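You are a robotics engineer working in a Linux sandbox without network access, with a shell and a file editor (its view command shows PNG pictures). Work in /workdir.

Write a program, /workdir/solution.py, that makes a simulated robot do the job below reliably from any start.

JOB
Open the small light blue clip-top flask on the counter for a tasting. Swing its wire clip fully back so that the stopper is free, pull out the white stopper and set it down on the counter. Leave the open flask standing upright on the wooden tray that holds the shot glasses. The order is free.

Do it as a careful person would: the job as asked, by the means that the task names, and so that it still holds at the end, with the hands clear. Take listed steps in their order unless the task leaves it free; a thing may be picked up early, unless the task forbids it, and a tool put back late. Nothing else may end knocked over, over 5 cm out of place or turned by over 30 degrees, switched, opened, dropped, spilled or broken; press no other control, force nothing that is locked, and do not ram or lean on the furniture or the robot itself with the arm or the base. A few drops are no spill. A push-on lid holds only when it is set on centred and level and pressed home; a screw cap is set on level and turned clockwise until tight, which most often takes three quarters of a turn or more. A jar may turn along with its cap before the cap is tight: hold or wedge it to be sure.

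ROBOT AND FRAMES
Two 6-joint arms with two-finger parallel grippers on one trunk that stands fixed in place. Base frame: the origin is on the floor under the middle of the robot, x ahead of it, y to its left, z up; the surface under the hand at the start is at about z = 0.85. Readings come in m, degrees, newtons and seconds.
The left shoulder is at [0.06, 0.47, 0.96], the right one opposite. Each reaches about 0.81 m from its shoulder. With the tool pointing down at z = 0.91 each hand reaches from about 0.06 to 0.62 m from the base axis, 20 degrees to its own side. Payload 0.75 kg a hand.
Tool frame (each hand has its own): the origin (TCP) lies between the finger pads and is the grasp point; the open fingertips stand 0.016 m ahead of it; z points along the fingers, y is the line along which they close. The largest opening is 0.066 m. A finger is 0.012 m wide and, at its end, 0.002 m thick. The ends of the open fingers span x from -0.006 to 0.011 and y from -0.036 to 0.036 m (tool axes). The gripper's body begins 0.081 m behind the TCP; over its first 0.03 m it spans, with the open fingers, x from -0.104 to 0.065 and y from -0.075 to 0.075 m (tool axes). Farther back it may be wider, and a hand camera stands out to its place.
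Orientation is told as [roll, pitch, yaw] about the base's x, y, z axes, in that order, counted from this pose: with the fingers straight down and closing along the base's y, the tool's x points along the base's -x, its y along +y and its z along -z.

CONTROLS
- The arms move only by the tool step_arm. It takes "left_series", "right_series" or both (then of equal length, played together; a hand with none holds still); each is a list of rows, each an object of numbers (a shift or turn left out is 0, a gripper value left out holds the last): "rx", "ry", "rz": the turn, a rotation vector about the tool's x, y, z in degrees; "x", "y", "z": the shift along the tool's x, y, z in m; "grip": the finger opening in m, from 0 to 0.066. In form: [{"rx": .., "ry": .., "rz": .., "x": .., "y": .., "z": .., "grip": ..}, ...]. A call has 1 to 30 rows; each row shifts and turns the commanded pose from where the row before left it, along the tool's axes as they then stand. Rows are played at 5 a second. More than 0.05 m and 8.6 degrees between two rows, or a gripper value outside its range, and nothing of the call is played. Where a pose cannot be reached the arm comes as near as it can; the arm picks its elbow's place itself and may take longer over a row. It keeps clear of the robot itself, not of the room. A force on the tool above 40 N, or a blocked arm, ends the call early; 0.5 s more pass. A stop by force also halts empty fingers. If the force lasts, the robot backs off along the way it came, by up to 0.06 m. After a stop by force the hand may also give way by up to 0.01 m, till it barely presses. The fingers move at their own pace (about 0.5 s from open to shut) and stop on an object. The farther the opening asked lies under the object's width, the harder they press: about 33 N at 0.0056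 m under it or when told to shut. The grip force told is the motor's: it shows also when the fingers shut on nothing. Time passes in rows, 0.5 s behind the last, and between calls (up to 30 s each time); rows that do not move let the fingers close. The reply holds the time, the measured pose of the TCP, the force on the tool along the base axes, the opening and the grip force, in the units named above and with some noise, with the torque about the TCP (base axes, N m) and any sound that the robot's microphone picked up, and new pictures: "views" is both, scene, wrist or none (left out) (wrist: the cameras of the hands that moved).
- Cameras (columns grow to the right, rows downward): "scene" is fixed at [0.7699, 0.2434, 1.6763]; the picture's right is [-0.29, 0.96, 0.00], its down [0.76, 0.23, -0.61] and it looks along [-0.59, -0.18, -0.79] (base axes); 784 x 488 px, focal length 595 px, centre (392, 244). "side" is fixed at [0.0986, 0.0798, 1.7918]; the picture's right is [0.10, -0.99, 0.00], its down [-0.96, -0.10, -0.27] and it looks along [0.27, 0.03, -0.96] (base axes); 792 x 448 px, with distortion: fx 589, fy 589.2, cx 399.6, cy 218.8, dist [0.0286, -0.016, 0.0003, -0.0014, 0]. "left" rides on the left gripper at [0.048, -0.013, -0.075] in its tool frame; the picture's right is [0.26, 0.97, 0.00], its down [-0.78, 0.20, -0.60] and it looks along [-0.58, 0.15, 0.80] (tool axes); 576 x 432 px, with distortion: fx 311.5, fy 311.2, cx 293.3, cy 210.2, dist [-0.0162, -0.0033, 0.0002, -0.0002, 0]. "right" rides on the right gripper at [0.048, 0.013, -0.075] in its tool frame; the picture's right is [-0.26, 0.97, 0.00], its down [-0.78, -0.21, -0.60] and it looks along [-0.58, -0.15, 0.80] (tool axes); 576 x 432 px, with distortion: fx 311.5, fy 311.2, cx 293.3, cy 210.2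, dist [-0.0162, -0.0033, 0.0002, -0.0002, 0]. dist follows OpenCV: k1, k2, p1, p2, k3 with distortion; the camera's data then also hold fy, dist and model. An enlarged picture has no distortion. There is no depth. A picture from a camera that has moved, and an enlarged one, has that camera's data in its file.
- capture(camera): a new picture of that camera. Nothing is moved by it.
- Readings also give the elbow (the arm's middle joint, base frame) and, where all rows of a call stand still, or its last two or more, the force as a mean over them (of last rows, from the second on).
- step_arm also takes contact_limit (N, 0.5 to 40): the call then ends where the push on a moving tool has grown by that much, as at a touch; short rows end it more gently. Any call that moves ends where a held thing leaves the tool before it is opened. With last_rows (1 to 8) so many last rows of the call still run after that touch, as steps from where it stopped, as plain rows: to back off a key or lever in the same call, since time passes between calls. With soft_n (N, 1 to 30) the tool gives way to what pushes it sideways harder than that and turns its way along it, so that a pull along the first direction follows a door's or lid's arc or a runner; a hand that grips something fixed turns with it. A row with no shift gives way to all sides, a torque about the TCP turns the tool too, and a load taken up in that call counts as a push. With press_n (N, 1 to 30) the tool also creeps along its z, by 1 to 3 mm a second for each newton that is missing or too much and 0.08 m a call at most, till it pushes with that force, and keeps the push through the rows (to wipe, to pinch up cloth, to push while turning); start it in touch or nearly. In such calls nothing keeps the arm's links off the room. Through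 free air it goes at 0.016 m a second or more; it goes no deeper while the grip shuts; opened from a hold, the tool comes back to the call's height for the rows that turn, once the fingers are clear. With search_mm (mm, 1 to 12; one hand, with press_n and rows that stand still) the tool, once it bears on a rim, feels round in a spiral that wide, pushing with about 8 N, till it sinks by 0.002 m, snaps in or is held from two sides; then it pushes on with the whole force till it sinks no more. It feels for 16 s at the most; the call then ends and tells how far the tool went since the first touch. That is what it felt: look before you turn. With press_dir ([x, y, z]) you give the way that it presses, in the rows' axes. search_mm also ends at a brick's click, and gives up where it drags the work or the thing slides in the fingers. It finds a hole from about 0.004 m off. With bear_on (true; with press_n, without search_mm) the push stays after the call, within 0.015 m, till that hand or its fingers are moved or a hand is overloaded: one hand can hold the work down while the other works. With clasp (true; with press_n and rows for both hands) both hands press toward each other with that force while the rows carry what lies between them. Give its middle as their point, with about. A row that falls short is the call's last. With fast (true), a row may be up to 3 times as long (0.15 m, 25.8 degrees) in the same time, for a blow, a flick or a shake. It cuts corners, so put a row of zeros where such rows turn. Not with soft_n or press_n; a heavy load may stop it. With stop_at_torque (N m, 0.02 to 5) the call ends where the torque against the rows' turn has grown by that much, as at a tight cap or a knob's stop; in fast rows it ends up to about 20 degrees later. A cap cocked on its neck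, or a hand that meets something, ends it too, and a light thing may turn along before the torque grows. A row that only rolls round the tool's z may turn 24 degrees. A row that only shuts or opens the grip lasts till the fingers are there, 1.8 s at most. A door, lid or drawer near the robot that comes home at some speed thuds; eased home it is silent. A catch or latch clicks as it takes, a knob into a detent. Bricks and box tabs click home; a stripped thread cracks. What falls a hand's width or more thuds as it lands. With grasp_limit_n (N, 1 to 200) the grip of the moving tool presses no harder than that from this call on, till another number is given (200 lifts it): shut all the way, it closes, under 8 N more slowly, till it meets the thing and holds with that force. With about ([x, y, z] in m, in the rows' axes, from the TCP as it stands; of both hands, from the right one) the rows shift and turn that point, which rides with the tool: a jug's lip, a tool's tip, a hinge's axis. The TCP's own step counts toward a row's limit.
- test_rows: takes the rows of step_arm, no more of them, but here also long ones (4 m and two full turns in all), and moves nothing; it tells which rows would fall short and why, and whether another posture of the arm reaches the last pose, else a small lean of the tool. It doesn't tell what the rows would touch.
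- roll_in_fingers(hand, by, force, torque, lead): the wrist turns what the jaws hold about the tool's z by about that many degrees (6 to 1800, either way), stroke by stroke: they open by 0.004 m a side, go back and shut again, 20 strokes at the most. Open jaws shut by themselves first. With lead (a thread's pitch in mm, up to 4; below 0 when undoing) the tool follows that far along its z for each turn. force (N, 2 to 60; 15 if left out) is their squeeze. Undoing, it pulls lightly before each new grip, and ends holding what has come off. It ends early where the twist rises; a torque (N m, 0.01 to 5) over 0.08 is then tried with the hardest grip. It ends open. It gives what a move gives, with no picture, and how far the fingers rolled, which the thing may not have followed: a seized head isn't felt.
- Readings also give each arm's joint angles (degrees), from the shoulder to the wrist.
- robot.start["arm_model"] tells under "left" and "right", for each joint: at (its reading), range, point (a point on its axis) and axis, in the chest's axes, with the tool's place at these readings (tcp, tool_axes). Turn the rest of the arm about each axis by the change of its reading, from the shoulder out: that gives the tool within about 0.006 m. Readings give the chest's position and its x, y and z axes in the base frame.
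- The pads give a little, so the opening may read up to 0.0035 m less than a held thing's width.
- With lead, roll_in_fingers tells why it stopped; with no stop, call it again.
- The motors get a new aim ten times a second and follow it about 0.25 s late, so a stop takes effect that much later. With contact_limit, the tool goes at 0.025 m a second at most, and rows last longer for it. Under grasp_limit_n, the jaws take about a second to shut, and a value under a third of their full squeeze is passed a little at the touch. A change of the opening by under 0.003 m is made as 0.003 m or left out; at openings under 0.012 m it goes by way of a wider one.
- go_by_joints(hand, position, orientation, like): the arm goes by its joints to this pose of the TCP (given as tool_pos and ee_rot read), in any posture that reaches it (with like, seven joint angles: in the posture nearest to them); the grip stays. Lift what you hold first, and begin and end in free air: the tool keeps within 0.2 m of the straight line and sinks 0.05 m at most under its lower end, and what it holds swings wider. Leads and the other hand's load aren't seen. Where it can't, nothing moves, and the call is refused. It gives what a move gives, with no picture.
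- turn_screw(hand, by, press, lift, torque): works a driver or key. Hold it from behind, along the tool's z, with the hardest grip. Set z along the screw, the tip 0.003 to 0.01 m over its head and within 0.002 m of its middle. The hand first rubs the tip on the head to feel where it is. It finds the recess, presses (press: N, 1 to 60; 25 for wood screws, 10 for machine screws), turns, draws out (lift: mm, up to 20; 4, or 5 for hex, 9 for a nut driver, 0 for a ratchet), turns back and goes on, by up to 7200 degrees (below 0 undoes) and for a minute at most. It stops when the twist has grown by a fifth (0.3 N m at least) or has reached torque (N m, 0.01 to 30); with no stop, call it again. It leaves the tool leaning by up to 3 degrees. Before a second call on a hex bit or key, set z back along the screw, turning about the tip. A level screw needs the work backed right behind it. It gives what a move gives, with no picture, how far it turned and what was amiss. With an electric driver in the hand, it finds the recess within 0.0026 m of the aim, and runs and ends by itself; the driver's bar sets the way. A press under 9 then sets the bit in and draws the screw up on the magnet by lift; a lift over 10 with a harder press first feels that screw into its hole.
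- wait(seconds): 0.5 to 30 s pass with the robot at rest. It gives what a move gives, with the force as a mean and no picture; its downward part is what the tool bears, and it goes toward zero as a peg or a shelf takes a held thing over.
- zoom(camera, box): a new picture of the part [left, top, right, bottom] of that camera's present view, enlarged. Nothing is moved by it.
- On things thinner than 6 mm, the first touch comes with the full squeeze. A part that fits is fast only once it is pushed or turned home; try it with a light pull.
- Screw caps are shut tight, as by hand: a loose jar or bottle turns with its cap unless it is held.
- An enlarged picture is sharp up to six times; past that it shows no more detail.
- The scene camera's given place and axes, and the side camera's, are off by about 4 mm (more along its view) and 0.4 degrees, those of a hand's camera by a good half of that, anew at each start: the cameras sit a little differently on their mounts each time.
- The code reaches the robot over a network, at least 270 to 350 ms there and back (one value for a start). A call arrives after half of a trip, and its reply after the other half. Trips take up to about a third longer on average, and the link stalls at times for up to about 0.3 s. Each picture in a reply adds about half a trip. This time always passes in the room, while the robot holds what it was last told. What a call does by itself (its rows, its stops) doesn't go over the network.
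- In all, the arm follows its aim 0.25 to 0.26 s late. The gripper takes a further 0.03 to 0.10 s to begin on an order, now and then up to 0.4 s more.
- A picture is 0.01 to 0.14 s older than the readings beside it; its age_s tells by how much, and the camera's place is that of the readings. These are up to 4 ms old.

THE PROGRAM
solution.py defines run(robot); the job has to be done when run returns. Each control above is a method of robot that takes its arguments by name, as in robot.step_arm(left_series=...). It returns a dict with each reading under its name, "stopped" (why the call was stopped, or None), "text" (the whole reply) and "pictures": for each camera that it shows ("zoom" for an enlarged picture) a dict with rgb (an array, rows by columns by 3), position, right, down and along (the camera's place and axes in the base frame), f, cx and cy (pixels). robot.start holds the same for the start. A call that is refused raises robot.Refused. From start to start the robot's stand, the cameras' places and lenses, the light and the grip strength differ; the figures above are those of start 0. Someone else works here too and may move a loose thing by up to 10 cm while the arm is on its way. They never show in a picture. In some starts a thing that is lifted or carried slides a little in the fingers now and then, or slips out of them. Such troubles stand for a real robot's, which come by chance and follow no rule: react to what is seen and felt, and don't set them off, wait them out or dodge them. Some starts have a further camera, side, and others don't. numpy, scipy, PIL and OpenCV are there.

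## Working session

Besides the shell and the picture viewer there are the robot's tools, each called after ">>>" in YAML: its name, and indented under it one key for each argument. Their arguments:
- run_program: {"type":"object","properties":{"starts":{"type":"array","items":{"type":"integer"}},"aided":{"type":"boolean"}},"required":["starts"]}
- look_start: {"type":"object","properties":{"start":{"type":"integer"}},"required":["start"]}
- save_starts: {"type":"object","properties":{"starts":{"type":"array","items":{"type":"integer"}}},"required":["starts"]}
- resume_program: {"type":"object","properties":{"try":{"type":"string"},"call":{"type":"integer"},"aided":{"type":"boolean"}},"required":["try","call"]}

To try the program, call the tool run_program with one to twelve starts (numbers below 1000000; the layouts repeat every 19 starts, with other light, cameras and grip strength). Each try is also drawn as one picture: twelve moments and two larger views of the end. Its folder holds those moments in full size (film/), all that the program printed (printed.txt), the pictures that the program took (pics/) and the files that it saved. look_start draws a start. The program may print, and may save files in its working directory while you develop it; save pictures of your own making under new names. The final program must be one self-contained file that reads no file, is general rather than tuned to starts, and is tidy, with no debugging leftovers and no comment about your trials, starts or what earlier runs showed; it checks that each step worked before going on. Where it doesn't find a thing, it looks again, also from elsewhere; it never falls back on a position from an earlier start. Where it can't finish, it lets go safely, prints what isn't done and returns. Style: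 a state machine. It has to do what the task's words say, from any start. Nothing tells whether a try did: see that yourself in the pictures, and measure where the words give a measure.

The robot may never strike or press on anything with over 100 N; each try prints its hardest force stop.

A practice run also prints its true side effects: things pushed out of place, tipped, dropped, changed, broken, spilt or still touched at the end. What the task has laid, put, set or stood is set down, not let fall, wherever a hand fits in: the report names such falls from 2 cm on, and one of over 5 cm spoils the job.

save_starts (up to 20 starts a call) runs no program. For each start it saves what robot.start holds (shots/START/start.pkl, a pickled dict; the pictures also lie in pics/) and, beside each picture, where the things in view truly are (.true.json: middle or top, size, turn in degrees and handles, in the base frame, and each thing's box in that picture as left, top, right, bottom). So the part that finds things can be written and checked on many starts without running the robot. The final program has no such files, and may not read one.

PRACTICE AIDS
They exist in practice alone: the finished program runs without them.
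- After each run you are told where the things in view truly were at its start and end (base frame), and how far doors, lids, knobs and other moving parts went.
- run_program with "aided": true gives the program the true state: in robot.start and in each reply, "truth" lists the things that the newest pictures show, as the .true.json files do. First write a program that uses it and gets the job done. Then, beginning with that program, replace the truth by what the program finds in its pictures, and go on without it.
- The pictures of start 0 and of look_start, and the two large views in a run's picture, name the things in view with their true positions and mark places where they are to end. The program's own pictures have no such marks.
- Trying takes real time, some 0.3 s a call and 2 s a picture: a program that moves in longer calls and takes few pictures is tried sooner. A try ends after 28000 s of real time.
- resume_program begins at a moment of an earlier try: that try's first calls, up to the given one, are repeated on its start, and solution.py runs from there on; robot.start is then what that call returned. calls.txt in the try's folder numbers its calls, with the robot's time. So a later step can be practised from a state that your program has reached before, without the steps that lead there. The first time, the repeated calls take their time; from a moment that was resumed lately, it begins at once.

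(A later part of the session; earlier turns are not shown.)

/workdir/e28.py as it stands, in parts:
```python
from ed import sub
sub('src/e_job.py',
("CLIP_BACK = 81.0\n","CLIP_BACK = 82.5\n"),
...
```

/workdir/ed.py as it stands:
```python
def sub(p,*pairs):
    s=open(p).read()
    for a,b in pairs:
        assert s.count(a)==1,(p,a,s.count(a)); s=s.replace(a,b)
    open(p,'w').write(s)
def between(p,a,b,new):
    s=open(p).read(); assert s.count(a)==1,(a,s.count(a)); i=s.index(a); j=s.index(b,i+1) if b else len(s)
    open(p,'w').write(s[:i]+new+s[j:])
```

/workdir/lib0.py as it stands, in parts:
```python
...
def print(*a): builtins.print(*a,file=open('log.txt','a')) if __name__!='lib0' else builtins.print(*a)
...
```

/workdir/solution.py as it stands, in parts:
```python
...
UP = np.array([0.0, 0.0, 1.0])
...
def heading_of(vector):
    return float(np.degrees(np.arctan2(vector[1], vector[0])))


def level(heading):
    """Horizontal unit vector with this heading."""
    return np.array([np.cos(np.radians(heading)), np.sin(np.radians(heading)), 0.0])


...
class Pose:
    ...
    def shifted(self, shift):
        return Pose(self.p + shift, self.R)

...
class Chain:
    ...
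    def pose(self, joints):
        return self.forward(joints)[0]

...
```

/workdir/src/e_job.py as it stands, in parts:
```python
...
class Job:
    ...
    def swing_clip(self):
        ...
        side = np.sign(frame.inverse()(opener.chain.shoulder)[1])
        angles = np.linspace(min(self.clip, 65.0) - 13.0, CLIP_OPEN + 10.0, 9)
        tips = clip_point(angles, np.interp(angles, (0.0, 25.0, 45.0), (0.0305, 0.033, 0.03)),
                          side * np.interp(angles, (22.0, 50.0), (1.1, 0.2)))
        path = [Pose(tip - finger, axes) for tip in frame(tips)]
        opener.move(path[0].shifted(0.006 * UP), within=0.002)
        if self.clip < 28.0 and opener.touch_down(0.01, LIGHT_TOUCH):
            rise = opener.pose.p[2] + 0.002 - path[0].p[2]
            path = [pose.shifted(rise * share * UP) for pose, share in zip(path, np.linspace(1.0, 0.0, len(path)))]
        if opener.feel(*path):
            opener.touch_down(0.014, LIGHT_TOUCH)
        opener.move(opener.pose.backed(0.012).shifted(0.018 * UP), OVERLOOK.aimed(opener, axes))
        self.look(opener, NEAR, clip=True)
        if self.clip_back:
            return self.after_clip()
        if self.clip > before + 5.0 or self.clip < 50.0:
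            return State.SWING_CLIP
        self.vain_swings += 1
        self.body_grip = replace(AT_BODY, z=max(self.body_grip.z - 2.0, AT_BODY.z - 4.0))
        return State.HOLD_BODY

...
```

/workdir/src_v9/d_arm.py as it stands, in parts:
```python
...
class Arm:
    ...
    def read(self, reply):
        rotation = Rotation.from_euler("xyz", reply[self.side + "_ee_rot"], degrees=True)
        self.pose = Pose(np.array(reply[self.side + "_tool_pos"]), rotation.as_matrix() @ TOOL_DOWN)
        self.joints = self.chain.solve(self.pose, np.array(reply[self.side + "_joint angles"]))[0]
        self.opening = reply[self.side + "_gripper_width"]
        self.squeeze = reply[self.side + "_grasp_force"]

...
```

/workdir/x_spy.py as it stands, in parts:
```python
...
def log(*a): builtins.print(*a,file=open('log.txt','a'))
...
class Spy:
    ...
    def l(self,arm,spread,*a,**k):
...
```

View /workdir/tmp/m.png

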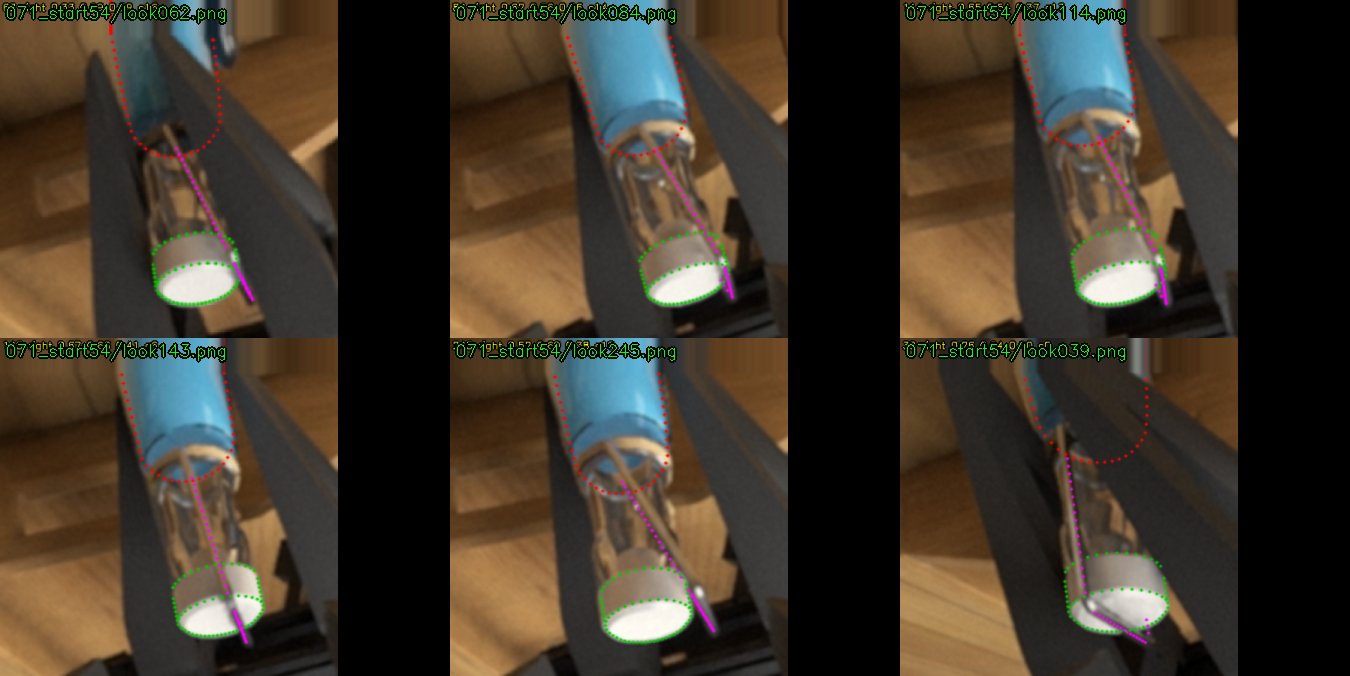

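```bash
cd /workdir && cat > t62.py <<'E'
import glob,re,collections
out=[]
for f in sorted(glob.glob('runs/0[4-9]*/log.txt')):
    if int(f[5:8])<45: continue
    for b in open(f).read().split('STATE '):
        if not b.startswith('swing_clip'): continue
        L=b.split('\n'); k=[i for i,l in enumerate(L) if l.startswith('  look')]
        if len(k)<2: continue
        c0,c1=(int(re.search(r'clip (\d+)',L[i]).group(1)) for i in k[:2])
        if c0>=28: continue
        R=[(int(m.group(1)),int(m.group(2))) for l in L[k[0]+1:k[1]] for m in [re.search(r' R(\d+) \[\S+ \S+ (\d+)\]',l)] if m]
        z=[R[0][1]]
        for n,zz in R[1:]:
            if n>2 and len(z)>1: break
            z.append(zz)
        out.append((z[0]-min(z),f[5:17],c0,c1,z))
for o in sorted(out)[::-1][:16]: print(*o)
print(len(out),collections.Counter(o[0] for o in out))
print([(o[1],o[2],o[3]) for o in out if o[3]<80])
E
python3 t62.py
```

```text
19 045_start53/ 14 83 [1012, 1008, 1006, 1002, 998, 996, 993]
18 071_start54/ 14 14 [1025, 1023, 1020, 1016, 1013, 1010, 1007]
18 071_start54/ 13 6 [1023, 1016, 1014, 1012, 1009, 1005]
17 048_start73/ 27 84 [1022, 1021, 1018, 1016, 1012, 1009, 1005]
16 046_start53/ 15 85 [1011, 1011, 1006, 1004, 1001, 998, 995]
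14 046_start60/ 15 84 [1011, 1008, 1005, 1003, 999, 997]
14 045_start54/ 14 85 [1026, 1021, 1017, 1014, 1012, 1012, 1012]
13 071_start102 16 84 [1026, 1025, 1022, 1019, 1016, 1013, 1013]
13 046_start57/ 17 85 [1035, 1032, 1030, 1026, 1023, 1022, 1022]
12 071_start100 16 49 [1031, 1028, 1024, 1022, 1019, 1019]
12 045_start55/ 15 85 [1032, 1029, 1026, 1024, 1020, 1020]
12 045_start49/ 14 84 [1021, 1018, 1016, 1012, 1010, 1009]
11 071_start101 18 84 [1026, 1024, 1021, 1018, 1015, 1015]
11 061_start23/ 21 84 [1032, 1033, 1029, 1027, 1025, 1022, 1021]
11 059_start47/ 13 84 [1028, 1026, 1023, 1020, 1018, 1017]
11 052_start80/ 18 84 [1034, 1031, 1028, 1025, 1024, 1023]
47 Counter({11: 8, 1: 8, 12: 3, 10: 3, 2: 3, 4: 3, 3: 2, 14: 2, 7: 2, 13: 2, 6: 2, 18: 2, 0: 1, 19: 1, 16: 1, 17: 1, 9: 1, 5: 1, 8: 1})
[('045_start50/', 18, 77), ('046_start61/', 14, 75), ('071_start100', 16, 49), ('071_start54/', 14, 14), ('071_start54/', 13, 6)]
```

```bash
cd /workdir && cat > e29.py <<'E'
from ed import sub
sub('src/e_job.py',
("""            path = [pose.shifted(rise * share * UP) for pose, share in zip(path, np.linspace(1.0, 0.0, len(path)))]
""","""            path = [pose.shifted(rise * share * UP) for pose, share in zip(path, np.linspace(1.0, 0.0, len(path)))]
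        elif self.clip < 28.0:
            # A finger that misses the rim is too far out to catch the wire.
            path = [pose.shifted(0.004 * level(heading_of(axes[:, 2]))) for pose in path]
"""))
E
python3 e29.py && cat src/[a-e]_*.py > solution.py && python3 lint.py && cp solution.py tmp/clean_4.py && md5sum solution.py && rm -rf src_v10 && cp -r src src_v10; grep -nE "print\(|open\(|truth|start [0-9]|trial|debug|TODO" solution.py
```

```text
79aa1b4ba14926d32d9fdf6b3501b3da  solution.py
989:            print(f"Not finished ({reason}):", "; ".join(part for part, done in parts.items() if not done))
998:                print(f"The {arm.side} hand could not be drawn back.")
```

>>> run_program:
  starts: [105,106,107,108,109,110,111,114,115,117,118,121]

```text
start 105: the program ran to its end; ended at 519 s after 281 calls; force stops 0; side effects: none; picture: runs/072_start105/film.png
truly, at the start (base frame, m): wire clip middle [0.44, -0.06, 0.988], turned to 0.0 degrees (shut 0.0, open 85.0); blue clip top flask middle [0.436, -0.06, 0.92], turned -90.0 degrees; wooden tray middle [0.48, 0.2, 0.881], turned -90.0 degrees; bottle stopper middle [0.44, -0.06, 0.991], turned -90.0 degrees; kitchen scale tare button middle [0.554, -0.805, 0.869], slid to -0.0 (shut 0.0, open 0.002); shot glass middle [0.44, 0.31, 0.889], turned -90.0 degrees; ceramic tasting cup middle [0.58, -0.6, 0.879], turned -90.0 degrees; kitchen scale middle [0.64, -0.75, 0.859], turned -90.0 degrees; funnel middle [0.58, -0.96, 0.912], turned -60.0 degrees; shot glass middle [0.54, 0.31, 0.889], turned -90.0 degrees; certificate card middle [0.6, -0.5, 0.85], its own corners [[0.558, -0.439, 0.85], [0.567, -0.566, 0.85], [0.642, -0.561, 0.85], [0.633, -0.434, 0.85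]], 100% lying open
truly, at the end (base frame, m): wire clip middle [0.423, 0.122, 0.975], turned to 85.0 degrees (shut 0.0, open 85.0); blue clip top flask middle [0.442, 0.129, 0.929], turned -70.0 degrees; wooden tray middle [0.48, 0.2, 0.881], turned -90.0 degrees; shot glass middle [0.44, 0.31, 0.889], turned -90.0 degrees; shot glass middle [0.54, 0.31, 0.889], turned -90.0 degrees; bottle stopper middle [0.412, -0.053, 0.858], turned -75.0 degrees; certificate card middle [0.58, -0.36, 0.85], its own corners [[0.549, -0.293, 0.85], [0.536, -0.419, 0.85], [0.611, -0.427, 0.85], [0.624, -0.301, 0.85]], 100% lying open
truly, parts that move: wire clip turns from 0 (shut) to 85 (open) degrees: 0 at the start, 0 to 85 on the way, 85 at the end; kitchen scale tare button slides from 0 (shut) to 2 (open) mm: -0 at the start, -0 to -0 on the way, -0 at the end; second base unit drawer slides from 0 (shut) to 475 (open) mm: 0 at the start, 0 to 0 on the way, 0 at the end

start 106: the program ran to its end; ended at 412 s after 205 calls; force stops 0; side effects: none; picture: runs/072_start106/film.png
truly, at the start (base frame, m): wire clip middle [0.44, -0.06, 0.988], turned to 0.0 degrees (shut 0.0, open 85.0); blue clip top flask middle [0.436, -0.06, 0.92], turned -90.0 degrees; wooden tray middle [0.48, 0.2, 0.881], turned -90.0 degrees; bottle stopper middle [0.44, -0.06, 0.991], turned -90.0 degrees; shot glass middle [0.44, 0.31, 0.889], turned -90.0 degrees; shot glass middle [0.54, 0.31, 0.889], turned -90.0 degrees
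truly, at the end (base frame, m): wire clip middle [0.437, 0.116, 0.975], turned to 85.0 degrees (shut 0.0, open 85.0); blue clip top flask middle [0.455, 0.124, 0.929], turned -64.0 degrees; wooden tray middle [0.48, 0.2, 0.881], turned -90.0 degrees; shot glass middle [0.44, 0.31, 0.889], turned -90.0 degrees; shot glass middle [0.54, 0.31, 0.889], turned -90.0 degrees; bottle stopper middle [0.388, -0.053, 0.858], turned -68.0 degrees; certificate card middle [0.58, -0.36, 0.85], its own corners [[0.549, -0.293, 0.85], [0.535, -0.419, 0.85], [0.611, -0.427, 0.85], [0.624, -0.301, 0.85]], 100% lying open
truly, parts that move: wire clip turns from 0 (shut) to 85 (open) degrees: 0 at the start, 0 to 85 on the way, 85 at the end; top base unit drawer slides from 0 (shut) to 475 (open) mm: 0 at the start, 0 to 0 on the way, 0 at the end

start 107: the program ran to its end; ended at 417 s after 219 calls; force stops 0; side effects: none; picture: runs/072_start107/film.png
truly, at the start (base frame, m): wire clip middle [0.44, -0.06, 0.988], turned to 0.0 degrees (shut 0.0, open 85.0); blue clip top flask middle [0.436, -0.06, 0.92], turned -90.0 degrees; wooden tray middle [0.48, 0.2, 0.881], turned -90.0 degrees; bottle stopper middle [0.44, -0.06, 0.991], turned -90.0 degrees; shot glass middle [0.44, 0.31, 0.889], turned -90.0 degrees; shot glass middle [0.54, 0.31, 0.889], turned -90.0 degrees
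truly, at the end (base frame, m): wire clip middle [0.427, 0.118, 0.975], turned to 85.0 degrees (shut 0.0, open 85.0); blue clip top flask middle [0.445, 0.126, 0.929], turned -65.0 degrees; wooden tray middle [0.48, 0.2, 0.881], turned -90.0 degrees; shot glass middle [0.44, 0.31, 0.889], turned -90.0 degrees; shot glass middle [0.54, 0.31, 0.889], turned -90.0 degrees; bottle stopper middle [0.423, -0.07, 0.858], turned -72.0 degrees; certificate card middle [0.58, -0.36, 0.85], its own corners [[0.549, -0.293, 0.85], [0.535, -0.419, 0.85], [0.611, -0.427, 0.85], [0.624, -0.301, 0.85]], 100% lying open
truly, parts that move: wire clip turns from 0 (shut) to 85 (open) degrees: 0 at the start, 0 to 85 on the way, 85 at the end; top base unit drawer slides from 0 (shut) to 475 (open) mm: 0 at the start, 0 to 0 on the way, 0 at the end

start 108: the program ran to its end; ended at 438 s after 232 calls; force stops 0; side effects: none; picture: runs/072_start108/film.png
truly, at the start (base frame, m): wire clip middle [0.44, -0.06, 0.988], turned to 0.0 degrees (shut 0.0, open 85.0); blue clip top flask middle [0.436, -0.06, 0.92], turned -90.0 degrees; wooden tray middle [0.48, 0.2, 0.881], turned -90.0 degrees; bottle stopper middle [0.44, -0.06, 0.991], turned -90.0 degrees; kitchen scale tare button middle [0.554, -0.805, 0.869], slid to -0.0 (shut 0.0, open 0.002); ceramic tasting cup middle [0.58, -0.6, 0.879], turned -90.0 degrees; shot glass middle [0.44, 0.31, 0.889], turned -90.0 degrees; kitchen scale middle [0.64, -0.75, 0.859], turned -90.0 degrees; funnel middle [0.58, -0.96, 0.912], turned -60.0 degrees; shot glass middle [0.54, 0.31, 0.889], turned -90.0 degrees; certificate card middle [0.6, -0.5, 0.85], its own corners [[0.558, -0.439, 0.85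], [0.566, -0.566, 0.85], [0.642, -0.561, 0.85], [0.633, -0.434, 0.85]], 100% lying open
truly, at the end (base frame, m): wire clip middle [0.424, 0.122, 0.975], turned to 85.0 degrees (shut 0.0, open 85.0); blue clip top flask middle [0.444, 0.129, 0.929], turned -72.0 degrees; wooden tray middle [0.48, 0.2, 0.881], turned -90.0 degrees; shot glass middle [0.44, 0.31, 0.889], turned -90.0 degrees; shot glass middle [0.54, 0.31, 0.889], turned -90.0 degrees; bottle stopper middle [0.399, -0.048, 0.858], turned -72.0 degrees; certificate card middle [0.58, -0.36, 0.85], its own corners [[0.549, -0.293, 0.85], [0.535, -0.419, 0.85], [0.611, -0.427, 0.85], [0.624, -0.301, 0.85]], 100% lying open
truly, parts that move: wire clip turns from 0 (shut) to 85 (open) degrees: 0 at the start, 0 to 85 on the way, 85 at the end; kitchen scale tare button slides from 0 (shut) to 2 (open) mm: -0 at the start, -0 to -0 on the way, -0 at the end

start 109: the program ran to its end; ended at 413 s after 205 calls; force stops 0; side effects: none; picture: runs/072_start109/film.png
truly, at the start (base frame, m): wire clip middle [0.44, -0.06, 0.988], turned to 0.0 degrees (shut 0.0, open 85.0); blue clip top flask middle [0.436, -0.06, 0.92], turned -90.0 degrees; wooden tray middle [0.48, 0.2, 0.881], turned -90.0 degrees; bottle stopper middle [0.44, -0.06, 0.991], turned -90.0 degrees; shot glass middle [0.44, 0.31, 0.889], turned -90.0 degrees; shot glass middle [0.54, 0.31, 0.889], turned -90.0 degrees
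truly, at the end (base frame, m): wire clip middle [0.437, 0.128, 0.975], turned to 85.0 degrees (shut 0.0, open 85.0); blue clip top flask middle [0.456, 0.135, 0.929], turned -70.0 degrees; wooden tray middle [0.48, 0.2, 0.881], turned -90.0 degrees; shot glass middle [0.44, 0.31, 0.889], turned -90.0 degrees; shot glass middle [0.54, 0.31, 0.889], turned -90.0 degrees; bottle stopper middle [0.399, -0.053, 0.858], turned -72.0 degrees; certificate card middle [0.58, -0.36, 0.85], its own corners [[0.549, -0.293, 0.85], [0.536, -0.419, 0.85], [0.611, -0.427, 0.85], [0.624, -0.301, 0.85]], 100% lying open
truly, parts that move: wire clip turns from 0 (shut) to 85 (open) degrees: 0 at the start, 0 to 85 on the way, 85 at the end; top base unit drawer slides from 0 (shut) to 475 (open) mm: 0 at the start, 0 to 0 on the way, 0 at the end

start 110: the program ran to its end; ended at 423 s after 214 calls; force stops 0; side effects: none; picture: runs/072_start110/film.png
truly, at the start (base frame, m): wire clip middle [0.44, -0.06, 0.988], turned to 0.0 degrees (shut 0.0, open 85.0); blue clip top flask middle [0.436, -0.06, 0.92], turned -90.0 degrees; wooden tray middle [0.48, 0.2, 0.881], turned -90.0 degrees; bottle stopper middle [0.44, -0.06, 0.991], turned -90.0 degrees; shot glass middle [0.44, 0.31, 0.889], turned -90.0 degrees; shot glass middle [0.54, 0.31, 0.889], turned -90.0 degrees; certificate card middle [0.58, -0.36, 0.85], its own corners [[0.549, -0.293, 0.85], [0.535, -0.419, 0.85], [0.611, -0.427, 0.85], [0.624, -0.301, 0.85]], 100% lying open
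truly, at the end (base frame, m): wire clip middle [0.424, 0.126, 0.975], turned to 85.0 degrees (shut 0.0, open 85.0); blue clip top flask middle [0.443, 0.132, 0.929], turned -71.0 degrees; wooden tray middle [0.48, 0.2, 0.881], turned -90.0 degrees; shot glass middle [0.44, 0.31, 0.889], turned -90.0 degrees; shot glass middle [0.54, 0.31, 0.889], turned -90.0 degrees; bottle stopper middle [0.422, -0.056, 0.858], turned -76.0 degrees; certificate card middle [0.58, -0.36, 0.85], its own corners [[0.549, -0.293, 0.85], [0.535, -0.419, 0.85], [0.611, -0.427, 0.85], [0.624, -0.301, 0.85]], 100% lying open; top base unit drawer middle [0.479, -0.405, 0.735], slid to 0.0 (shut 0.0, open 0.475)
truly, parts that move: wire clip turns from 0 (shut) to 85 (open) degrees: 0 at the start, 0 to 85 on the way, 85 at the end; top base unit drawer slides from 0 (shut) to 475 (open) mm: 0 at the start, 0 to 0 on the way, 0 at the end; second base unit drawer slides from 0 (shut) to 475 (open) mm: 0 at the start, 0 to 0 on the way, 0 at the end

start 111: the program ran to its end; ended at 396 s after 202 calls; force stops 0; side effects: none; picture: runs/072_start111/film.png
truly, at the start (base frame, m): wire clip middle [0.44, -0.06, 0.988], turned to 0.0 degrees (shut 0.0, open 85.0); blue clip top flask middle [0.436, -0.06, 0.92], turned -90.0 degrees; wooden tray middle [0.48, 0.2, 0.881], turned -90.0 degrees; bottle stopper middle [0.44, -0.06, 0.991], turned -90.0 degrees; shot glass middle [0.44, 0.31, 0.889], turned -90.0 degrees; shot glass middle [0.54, 0.31, 0.889], turned -90.0 degrees
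truly, at the end (base frame, m): wire clip middle [0.424, 0.124, 0.975], turned to 85.0 degrees (shut 0.0, open 85.0); blue clip top flask middle [0.444, 0.13, 0.929], turned -72.0 degrees; wooden tray middle [0.48, 0.2, 0.881], turned -90.0 degrees; shot glass middle [0.44, 0.31, 0.889], turned -90.0 degrees; shot glass middle [0.54, 0.31, 0.889], turned -90.0 degrees; bottle stopper middle [0.389, -0.043, 0.858], turned -73.0 degrees; certificate card middle [0.58, -0.36, 0.85], its own corners [[0.549, -0.293, 0.85], [0.535, -0.419, 0.85], [0.611, -0.427, 0.85], [0.624, -0.301, 0.85]], 100% lying open
truly, parts that move: wire clip turns from 0 (shut) to 85 (open) degrees: 0 at the start, 0 to 85 on the way, 85 at the end; top base unit drawer slides from 0 (shut) to 475 (open) mm: 0 at the start, 0 to 0 on the way, 0 at the end

start 114: the program ran to its end; ended at 676 s after 346 calls; force stops 0; side effects: none; picture: runs/072_start114/film.png
truly, at the start (base frame, m): wire clip middle [0.39, -0.06, 0.988], turned to 0.0 degrees (shut 0.0, open 85.0); blue clip top flask middle [0.386, -0.06, 0.92], turned -90.0 degrees; wooden tray middle [0.43, 0.2, 0.881], turned -90.0 degrees; bottle stopper middle [0.39, -0.06, 0.991], turned -90.0 degrees; shot glass middle [0.39, 0.31, 0.889], turned -90.0 degrees; shot glass middle [0.49, 0.31, 0.889], turned -90.0 degrees; certificate card middle [0.53, -0.36, 0.85], its own corners [[0.499, -0.293, 0.85], [0.485, -0.419, 0.85], [0.561, -0.427, 0.85], [0.574, -0.301, 0.85]], 100% lying open
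truly, at the end (base frame, m): wire clip middle [0.381, 0.136, 0.975], turned to 85.0 degrees (shut 0.0, open 85.0); blue clip top flask middle [0.4, 0.145, 0.929], turned -66.0 degrees; wooden tray middle [0.43, 0.2, 0.881], turned -90.0 degrees; shot glass middle [0.39, 0.31, 0.889], turned -90.0 degrees; shot glass middle [0.49, 0.31, 0.889], turned -90.0 degrees; certificate card middle [0.53, -0.36, 0.85], its own corners [[0.499, -0.293, 0.85], [0.485, -0.419, 0.85], [0.561, -0.427, 0.85], [0.574, -0.301, 0.85]], 100% lying open; bottle stopper middle [0.436, -0.043, 0.858], turned -71.0 degrees; certificate card middle [0.55, -0.5, 0.85], its own corners [[0.508, -0.439, 0.85], [0.516, -0.566, 0.85], [0.592, -0.561, 0.85], [0.583, -0.434, 0.85]], 100% lying open
truly, parts that move: wire clip turns from 0 (shut) to 85 (open) degrees: 0 at the start, 0 to 85 on the way, 85 at the end

start 115: the program ran to its end; ended at 506 s after 264 calls; force stops 0; side effects: none; picture: runs/072_start115/film.png
truly, at the start (base frame, m): wire clip middle [0.49, -0.01, 0.988], turned to 0.0 degrees (shut 0.0, open 85.0); blue clip top flask middle [0.486, -0.01, 0.92], turned -90.0 degrees; wooden tray middle [0.53, 0.25, 0.881], turned -90.0 degrees; bottle stopper middle [0.49, -0.01, 0.991], turned -90.0 degrees; shot glass middle [0.49, 0.36, 0.889], turned -90.0 degrees; shot glass middle [0.59, 0.36, 0.889], turned -90.0 degrees
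truly, at the end (base frame, m): wire clip middle [0.451, 0.159, 0.975], turned to 84.9 degrees (shut 0.0, open 85.0); blue clip top flask middle [0.469, 0.168, 0.929], turned -64.0 degrees; wooden tray middle [0.53, 0.25, 0.881], turned -90.0 degrees; shot glass middle [0.49, 0.36, 0.889], turned -90.0 degrees; bottle stopper middle [0.443, -0.057, 0.858], turned -73.0 degrees; shot glass middle [0.59, 0.36, 0.889], turned -90.0 degrees; certificate card middle [0.63, -0.31, 0.85], its own corners [[0.599, -0.243, 0.85], [0.586, -0.369, 0.85], [0.661, -0.377, 0.85], [0.674, -0.251, 0.85]], 100% lying open
truly, parts that move: wire clip turns from 0 (shut) to 85 (open) degrees: 0 at the start, 0 to 85 on the way, 84.9 at the end; top base unit drawer slides from 0 (shut) to 475 (open) mm: 0 at the start, 0 to 0 on the way, 0 at the end

start 117: the program ran to its end; ended at 748 s after 360 calls; force stops 0; side effects: none; picture: runs/072_start117/film.png
truly, at the start (base frame, m): wire clip middle [0.39, -0.06, 0.988], turned to 0.0 degrees (shut 0.0, open 85.0); blue clip top flask middle [0.386, -0.06, 0.92], turned -90.0 degrees; wooden tray middle [0.43, 0.2, 0.881], turned -90.0 degrees; bottle stopper middle [0.39, -0.06, 0.991], turned -90.0 degrees; shot glass middle [0.39, 0.31, 0.889], turned -90.0 degrees; shot glass middle [0.49, 0.31, 0.889], turned -90.0 degrees; certificate card middle [0.53, -0.36, 0.85], its own corners [[0.499, -0.293, 0.85], [0.485, -0.419, 0.85], [0.561, -0.427, 0.85], [0.574, -0.301, 0.85]], 100% lying open
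truly, at the end (base frame, m): wire clip middle [0.391, 0.152, 0.975], turned to 85.0 degrees (shut 0.0, open 85.0); blue clip top flask middle [0.411, 0.153, 0.929], turned -87.0 degrees; wooden tray middle [0.43, 0.2, 0.881], turned -90.0 degrees; shot glass middle [0.39, 0.31, 0.889], turned -90.0 degrees; shot glass middle [0.49, 0.31, 0.889], turned -90.0 degrees; bottle stopper middle [0.425, -0.066, 0.858], turned -98.0 degrees; certificate card middle [0.53, -0.36, 0.85], its own corners [[0.499, -0.293, 0.85], [0.485, -0.419, 0.85], [0.561, -0.427, 0.85], [0.574, -0.301, 0.85]], 100% lying open; top base unit drawer middle [0.429, -0.405, 0.735], slid to 0.0 (shut 0.0, open 0.475); certificate card middle [0.55, -0.5, 0.85], its own corners [[0.508, -0.439, 0.85], [0.516, -0.566, 0.85], [0.592, -0.561, 0.85], [0.583, -0.434, 0.85]], 100% lying open
truly, parts that move: wire clip turns from 0 (shut) to 85 (open) degrees: 0 at the start, 0 to 85 on the way, 85 at the end; top base unit drawer slides from 0 (shut) to 475 (open) mm: 0 at the start, 0 to 0 on the way, 0 at the end; second base unit drawer slides from 0 (shut) to 475 (open) mm: 0 at the start, 0 to 0 on the way, 0 at the end

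start 118: the program ran to its end; ended at 457 s after 247 calls; force stops 0; side effects: none; picture: runs/072_start118/film.png
truly, at the start (base frame, m): wire clip middle [0.49, -0.01, 0.988], turned to 0.0 degrees (shut 0.0, open 85.0); blue clip top flask middle [0.486, -0.01, 0.92], turned -90.0 degrees; wooden tray middle [0.53, 0.25, 0.881], turned -90.0 degrees; bottle stopper middle [0.49, -0.01, 0.991], turned -90.0 degrees; shot glass middle [0.49, 0.36, 0.889], turned -90.0 degrees; shot glass middle [0.59, 0.36, 0.889], turned -90.0 degrees
truly, at the end (base frame, m): wire clip middle [0.451, 0.145, 0.975], turned to 85.0 degrees (shut 0.0, open 85.0); blue clip top flask middle [0.469, 0.154, 0.929], turned -64.0 degrees; wooden tray middle [0.53, 0.25, 0.881], turned -90.0 degrees; shot glass middle [0.49, 0.36, 0.889], turned -90.0 degrees; bottle stopper middle [0.414, -0.029, 0.858], turned -69.0 degrees; shot glass middle [0.59, 0.36, 0.889], turned -90.0 degrees; certificate card middle [0.63, -0.31, 0.85], its own corners [[0.599, -0.243, 0.85], [0.585, -0.369, 0.85], [0.661, -0.377, 0.85], [0.674, -0.251, 0.85]], 100% lying open; top base unit drawer middle [0.529, -0.355, 0.735], slid to 0.0 (shut 0.0, open 0.475)
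truly, parts that move: wire clip turns from 0 (shut) to 85 (open) degrees: 0 at the start, 0 to 85 on the way, 85 at the end; top base unit drawer slides from 0 (shut) to 475 (open) mm: 0 at the start, 0 to 0 on the way, 0 at the end; second base unit drawer slides from 0 (shut) to 475 (open) mm: 0 at the start, 0 to 0 on the way, 0 at the end

start 121: the program ran to its end; ended at 477 s after 252 calls; force stops 0; side effects: none; picture: runs/072_start121/film.png
truly, at the start (base frame, m): wire clip middle [0.49, -0.01, 0.988], turned to 0.0 degrees (shut 0.0, open 85.0); blue clip top flask middle [0.486, -0.01, 0.92], turned -90.0 degrees; wooden tray middle [0.53, 0.25, 0.881], turned -90.0 degrees; bottle stopper middle [0.49, -0.01, 0.991], turned -90.0 degrees; kitchen scale tare button middle [0.604, -0.755, 0.869], slid to -0.0 (shut 0.0, open 0.002); ceramic tasting cup middle [0.63, -0.55, 0.879], turned -90.0 degrees; shot glass middle [0.49, 0.36, 0.889], turned -90.0 degrees; funnel middle [0.63, -0.91, 0.912], turned -60.0 degrees; kitchen scale middle [0.69, -0.7, 0.859], turned -90.0 degrees
truly, at the end (base frame, m): wire clip middle [0.459, 0.152, 0.975], turned to 85.0 degrees (shut 0.0, open 85.0); blue clip top flask middle [0.478, 0.159, 0.929], turned -69.0 degrees; wooden tray middle [0.53, 0.25, 0.881], turned -90.0 degrees; shot glass middle [0.49, 0.36, 0.889], turned -90.0 degrees; bottle stopper middle [0.427, -0.036, 0.858], turned -72.0 degrees; shot glass middle [0.59, 0.36, 0.889], turned -90.0 degrees; certificate card middle [0.63, -0.31, 0.85], its own corners [[0.599, -0.243, 0.85], [0.585, -0.369, 0.85], [0.661, -0.377, 0.85], [0.674, -0.251, 0.85]], 100% lying open
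truly, parts that move: wire clip turns from 0 (shut) to 85 (open) degrees: 0 at the start, 0 to 85 on the way, 85 at the end; kitchen scale tare button slides from 0 (shut) to 2 (open) mm: -0 at the start, -0 to -0 on the way, -0 at the end
```

```bash
cd /workdir && md5sum solution.py tmp/clean_4.py && cat calls.sh && sh calls.sh 072_start105 072_start114 072_start117 072_start106; ls runs | tail -20; ls runs/072_start114
```

```text
79aa1b4ba14926d32d9fdf6b3501b3da  solution.py
79aa1b4ba14926d32d9fdf6b3501b3da  tmp/clean_4.py
for d in "$@"; do echo -n "$d:"; awk '{n=$4; sub("step_arm","s",n); sub("go_by_joints","G",n); sub("capture","c",n); sub("zoom","z",n); if(n=="G"||n=="wait") printf " %s%s(%d)",n,$1,$2; else printf "%s",n}' runs/$d/calls.txt; echo; echo; done
072_start105: G1(2) G2(5)cczzscczzczcsczsczsczsssszzssczsczsczssssssssssssssssczsssczssss wait67(171)czsczsssczssssssss wait86(202)czsczssczsczssssssczsssssssssssssssssczssczssssssssssssssczssss wait150(304)czsczssczssssssczsssssssssssssczs G184(358)zzsczssccsczsssssssssszzssss wait213(402)czsczssczsssszzssczsczssczsczssssssssssssssssssssssssss G269(501)cc G272(503)sssssczs G281(519)

072_start114: G1(2) G2(5)cczzscczzczcsczsczsssczsczsczsczsssszzssczsczsssczssczsczsssssssssssssssczsssczssss wait86(195)czsczssczsczssssssczsssssssssssssssssssssczssczsss G137(280)sssssssss G147(297) G148(298) G149(299)cczzscczzczcsczsczsssczsssszzssczsczssczsczsssssssssczsssczssss wait213(455)czsczsczssssssczssssssssssssssssssssssczs G255(521)zzsczssccsczssssssssszzssss wait283(563)czsczsczsssszzssczsczssczsczssssssssssssssssssssss G334(656)cc G337(659)sssssczs G346(675)

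072_start117: G1(2) G2(5)cczzscczzczcsczsczsczsssszzssczsczsczsczsssssssssssssssczsssssczssss wait71(176)czsczsczssssssczssssssssssssssssssczs G109(237)zzs G113(243)ss G116(246)ss G119(252) G120(253) G121(254)cczz G126(284)czsczsssssssssssssssssssssss G155(335) G156(336) G157(337)cczz G162(371)czsczssssssczsczssssssssss G189(411) G190(414)szzsssssssssss wait205(438)s wait207(442)ss G210(451) G211(452) G212(453)cczzscczzczcsczsczsczsssszzssczssczsssssssssssssczs G264(583)zzsczssccsczsssssssssszzssss wait293(627)czsczsczsssszzssczsczsssczsczsssssssssssssssssssssssss G348(728)cc G351(730)sssssczs G360(748)

072_start106: G1(2) G2(5)cczzscczzczcsczsczsczsssszzssczsczssczssssssssssssssssczssssczssss wait69(177)czsczsczsczssssssczsssssssssssssssssczs G109(245)zzsczssccsczssssssssssszzssss wait139(292)czsczsczsssszzssczsczsssczsssssssssssssssssssssssssss G193(391)cc G196(394)sssssczs G205(412)

069_start95
070_start96
071_start100
071_start101
071_start102
071_start104
071_start54
071_start61
072_start105
072_start106
072_start107
072_start108
072_start109
072_start110
072_start111
072_start114
072_start115
072_start117
072_start118
072_start121
calls.txt
film
film.png
pics
printed.txt
solution.py
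```

View /workdir/runs/072_start117/film.png

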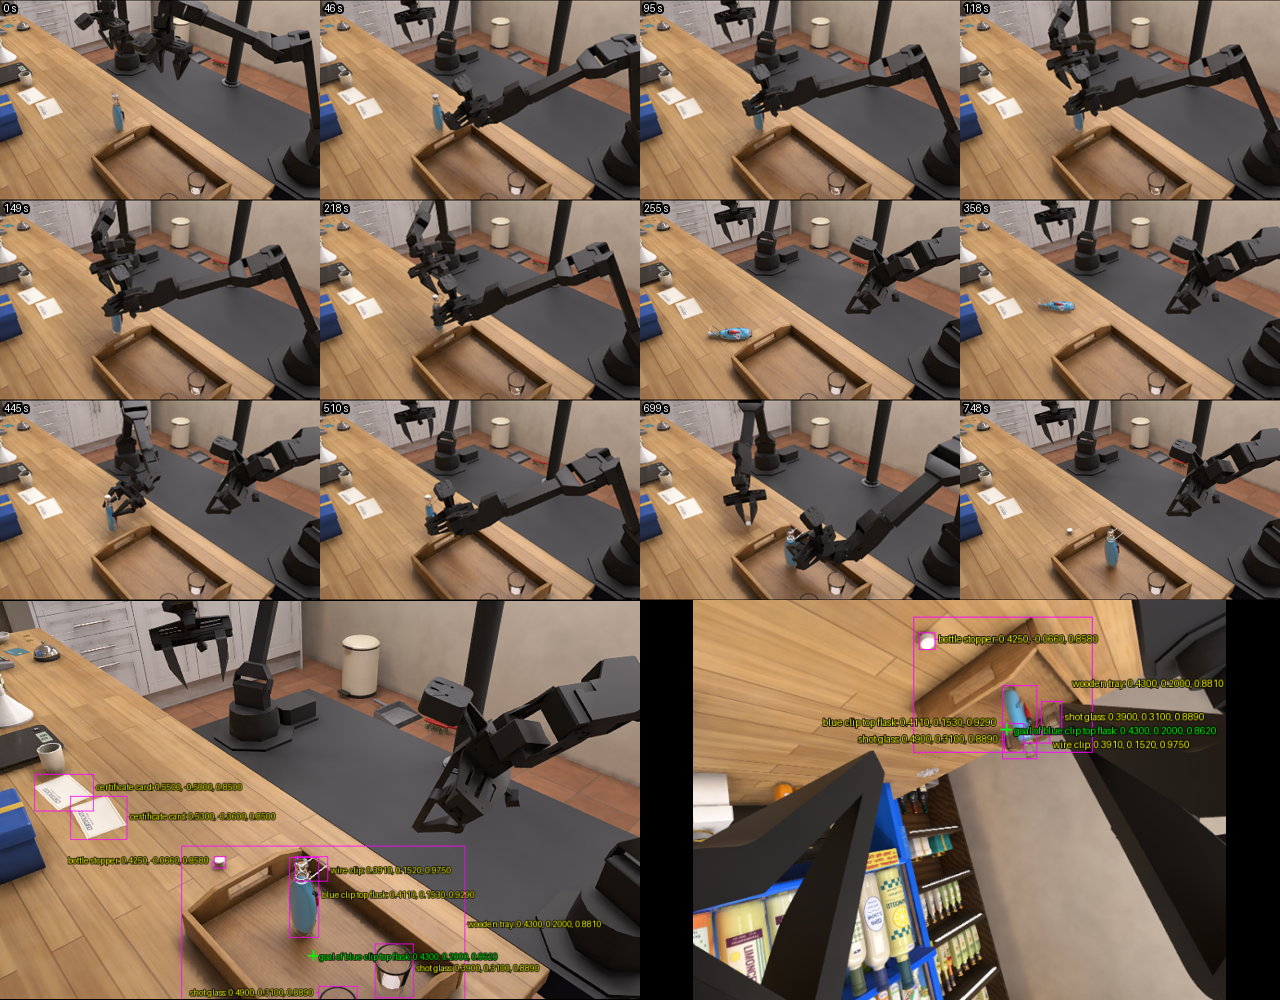

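View /workdir/runs/072_start114/film.png

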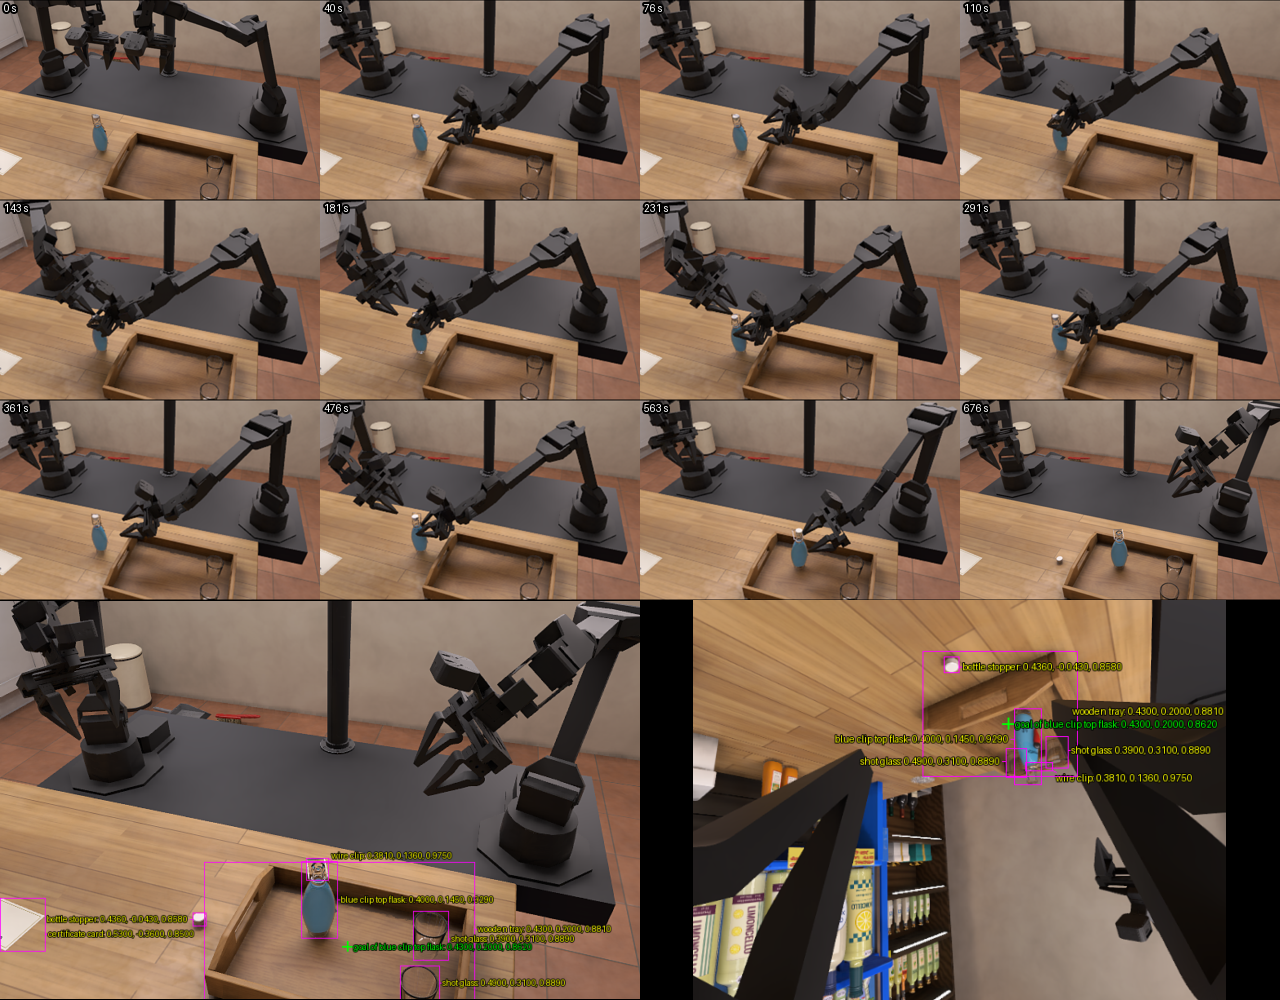

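```bash
cd /workdir && sh calls.sh 072_start107 072_start108 072_start109 072_start110 072_start111 072_start115 072_start118 072_start121; wc -c runs/072_*/printed.txt; wc -l solution.py; grep -n "^def \|^class \|    def " solution.py | tail -90
```

```text
072_start107: G1(2) G2(5)cczzscczzczcsczsczsczsssszzssczsczsczsczsssczsssssssssssssssczsssssczssss wait76(182)czsczsczsczssssssczsssssssssssssssssczs G116(247)zzsczssccsczssssssssssszzssss wait146(292)czsczssczsczsssszzssczsczsssczsssczsssssssssssssssssssssssss G207(397)cc G210(400)sssssczs G219(417)

072_start108: G1(2) G2(5)cczzscczzczcsczsczsczsssszzssczsczsczsczssssssssssssssssczssssczssss wait71(174)czsczssczssssssczssssssssssssssssssczs G110(236)zzsczssccsczsssssssszzssss wait137(275)czsczsczsssszzssczsczssczsssssssssssssczzzssczsczssczsczssssssssssssssssssssssssss G220(419)cc G223(422)sssssczs G232(438)

072_start109: G1(2) G2(5)cczzscczzczcsczsczsssczsssszzssczsczsczsssssssssssssssczssssczssss wait69(177)czsczssczssssssczssssssssssssssssssczs G108(242)zzsczssccsczsssssssssszzssss wait137(289)czsczssczsssszzssczsczsssczssssssssssssssssssssssssssss G193(392)cc G196(394)sssssczs G205(413)

072_start110: G1(2) G2(5)cczzscczzczcsczsczsssczsssszzssczsczssczsczsssssssssssssssssczssssczssss wait75(183)czsczsssczssssssczssssssssssssssssssssczs G117(253)zzsczssccsczsssssssszzssss wait144(296)czsczsczsssszzssczsczssczsczsssssssssssssssssssssssssssss G202(401)cc G205(404)sssssczs G214(422)

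072_start111: G1(2) G2(5)cczzscczzczcsczsczsczsssszzssczsczsczsczssssssssssssssczssssczssss wait69(174)czsczssczsczssssssczssssssssssssssssssssczs G113(244)zzsczssccsczssssssssszzssss wait141(286)czsczsczssszzssczsczssczssssssssssssssssssssssss G190(377)cc G193(379)sssssczs G202(396)

072_start115: G1(2) G2(5)cczzscczzczcsczsczsczsssszz G30(105)zzsczsssczssssssssssss wait53(138)czsczsczsssszzssczsczsczsczssssssssssssssczssssczssss wait107(230)czsczsczssssssczssssssssssssssssssczs G145(292)zzsczssccsczsssssssszzssss wait172(335)czsczsczsssszzssczssczsssssssssssssczzzssczsczsczsczsssssssssssssssssssssssssss G252(486)cc G255(489)sssssczs G264(506)

072_start118: G1(2) G2(5)cczzscczzczcsczsczssczsssszz G31(105)zzsczsssczsssssssssssss wait55(139)czsczssczsssszzssczsczsczssczsssssssssssssczsssssczssss wait111(233)czsczssczssssssczsssssssssssssssssczs G149(293)zzsczssccsczssssssssszzssss wait177(336)czsczssczsssszzssczsczssczsssczssssssssssssssssssssssssss G235(438)cc G238(440)sssssczs G247(457)

072_start121: G1(2) G2(5)cczzscczzczcsczsczsczsssszz G30(106)zzsczsssczssssssssssss wait53(139)czsczsczsczsssszzssczsczsczssssssssssssssssczssssczssss wait109(235)czsczsczssssssczssssssssssssssssssssczs G149(302)zzsczssccsczsssssssssszzssss wait178(348)czsczssczsssszzssczsczsssczssczsczsssssssssssssssssssssssssss G240(457)cc G243(459)sssssczs G252(477)

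0 runs/072_start105/printed.txt
0 runs/072_start106/printed.txt
0 runs/072_start107/printed.txt
0 runs/072_start108/printed.txt
0 runs/072_start109/printed.txt
0 runs/072_start110/printed.txt
0 runs/072_start111/printed.txt
0 runs/072_start114/printed.txt
0 runs/072_start115/printed.txt
0 runs/072_start117/printed.txt
0 runs/072_start118/printed.txt
0 runs/072_start121/printed.txt
0 total
1579 solution.py
668:    def reach(self, places):
672:    def bend(self, goal):
678:class Arm:
687:    def __init__(self, rig, side):
697:    def read(self, reply):
705:    def holding(self):
709:    def outward(self):
712:    def go(self, goal, roll_first=False):
722:    def send_goal(self):
730:    def restart(self):
737:    def stay(self):
742:    def lead(self):
749:    def rows(self, path, stride=0.048):
764:    def bearing(self, force):
769:    def line(self, goals, speed):
782:    def push(self, *goals, speed=0.03):
786:    def move(self, *goals, speed=0.08, within=np.inf):
796:    def feel(self, *goals):
804:    def touch_down(self, depth, lag=FIRM_TOUCH):
813:    def grip(self, opening, force=200.0):
816:    def grasp(self):
823:    def let_go(self, slack=0.008):
831:class Rig:
834:    def __init__(self, robot):
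839:    def play(self, series, **options):
847:    def take_in(self, reply, moved):
856:    def relax(self, *arms):
862:    def view(self, camera, box=None):
869:    def close_up(self, camera, view, point, radius):
879:class Stance:
891:    def at(self, arm, back=0.0, flask=None):
905:    def aimed(self, arm, axes, back=0.0):
939:class State(Enum):
961:class Job:
964:    def __init__(self, robot):
975:    def run(self):
991:    def give_up(self):
1002:    def survey(self):
1014:    def approach(self):
1028:    def hold_neck(self):
1032:    def present(self):
1048:    def release_catch(self):
1067:    def hold_body(self):
1075:    def swing_clip(self):
1110:    def carry(self):
1129:    def steady_flask(self):
1134:    def pull_stopper(self):
1159:    def lay_stopper(self):
1176:    def leave_flask(self):
1190:    def after_clip(self):
1198:    def recover(self):
1207:    def stand_up(self):
1232:    def draw_nearer(self):
1253:    def turn_on_tray(self):
1270:    def seek_stopper(self):
1282:    def parts(self):
1286:    def on_tray(self):
1290:    def clip_back(self):
1297:    def overview(self):
1300:    def vantages(self):
1312:    def spot_flask(self, views):
1328:    def credit(self, flask):
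1332:    def stood_at(self, place, heading):
1337:    def close_ups(self, flask):
1340:    def sighted(self):
1347:    def sighted_axis(self, pose):
1357:    def look(self, arm, spread, reach=0.02, clip=False):
1375:    def look_in_hand(self):
1383:    def middle(self):
1387:    def bare_spot(self, allowed, aside=0.0):
1396:    def easiest(choices):
1401:    def easy_axes(self):
1408:    def rake_axes(self, belly, outward):
1419:    def travel(arm, goal):
1424:    def park(arm):
1436:    def clear(self, arm):
1449:    def home_in(self, arm, stance):
1461:    def strain(self, loads, travel):
1477:    def take_flask(self, stance, clip=False):
1492:    def take_body(self, clip=False):
1500:    def pick_fallen(self, arm, stance):
1519:    def move_flask(self, *poses):
1522:    def lift_flask(self, height):
1530:    def carried(self, foot, spot):
1536:    def set_down(self, goal):
1542:    def straighten(self):
1549:    def land(self, depth, lag):
1556:    def suits_both(self, pose):
1561:    def bring_to_middle(self):
1578:def run(robot):
```

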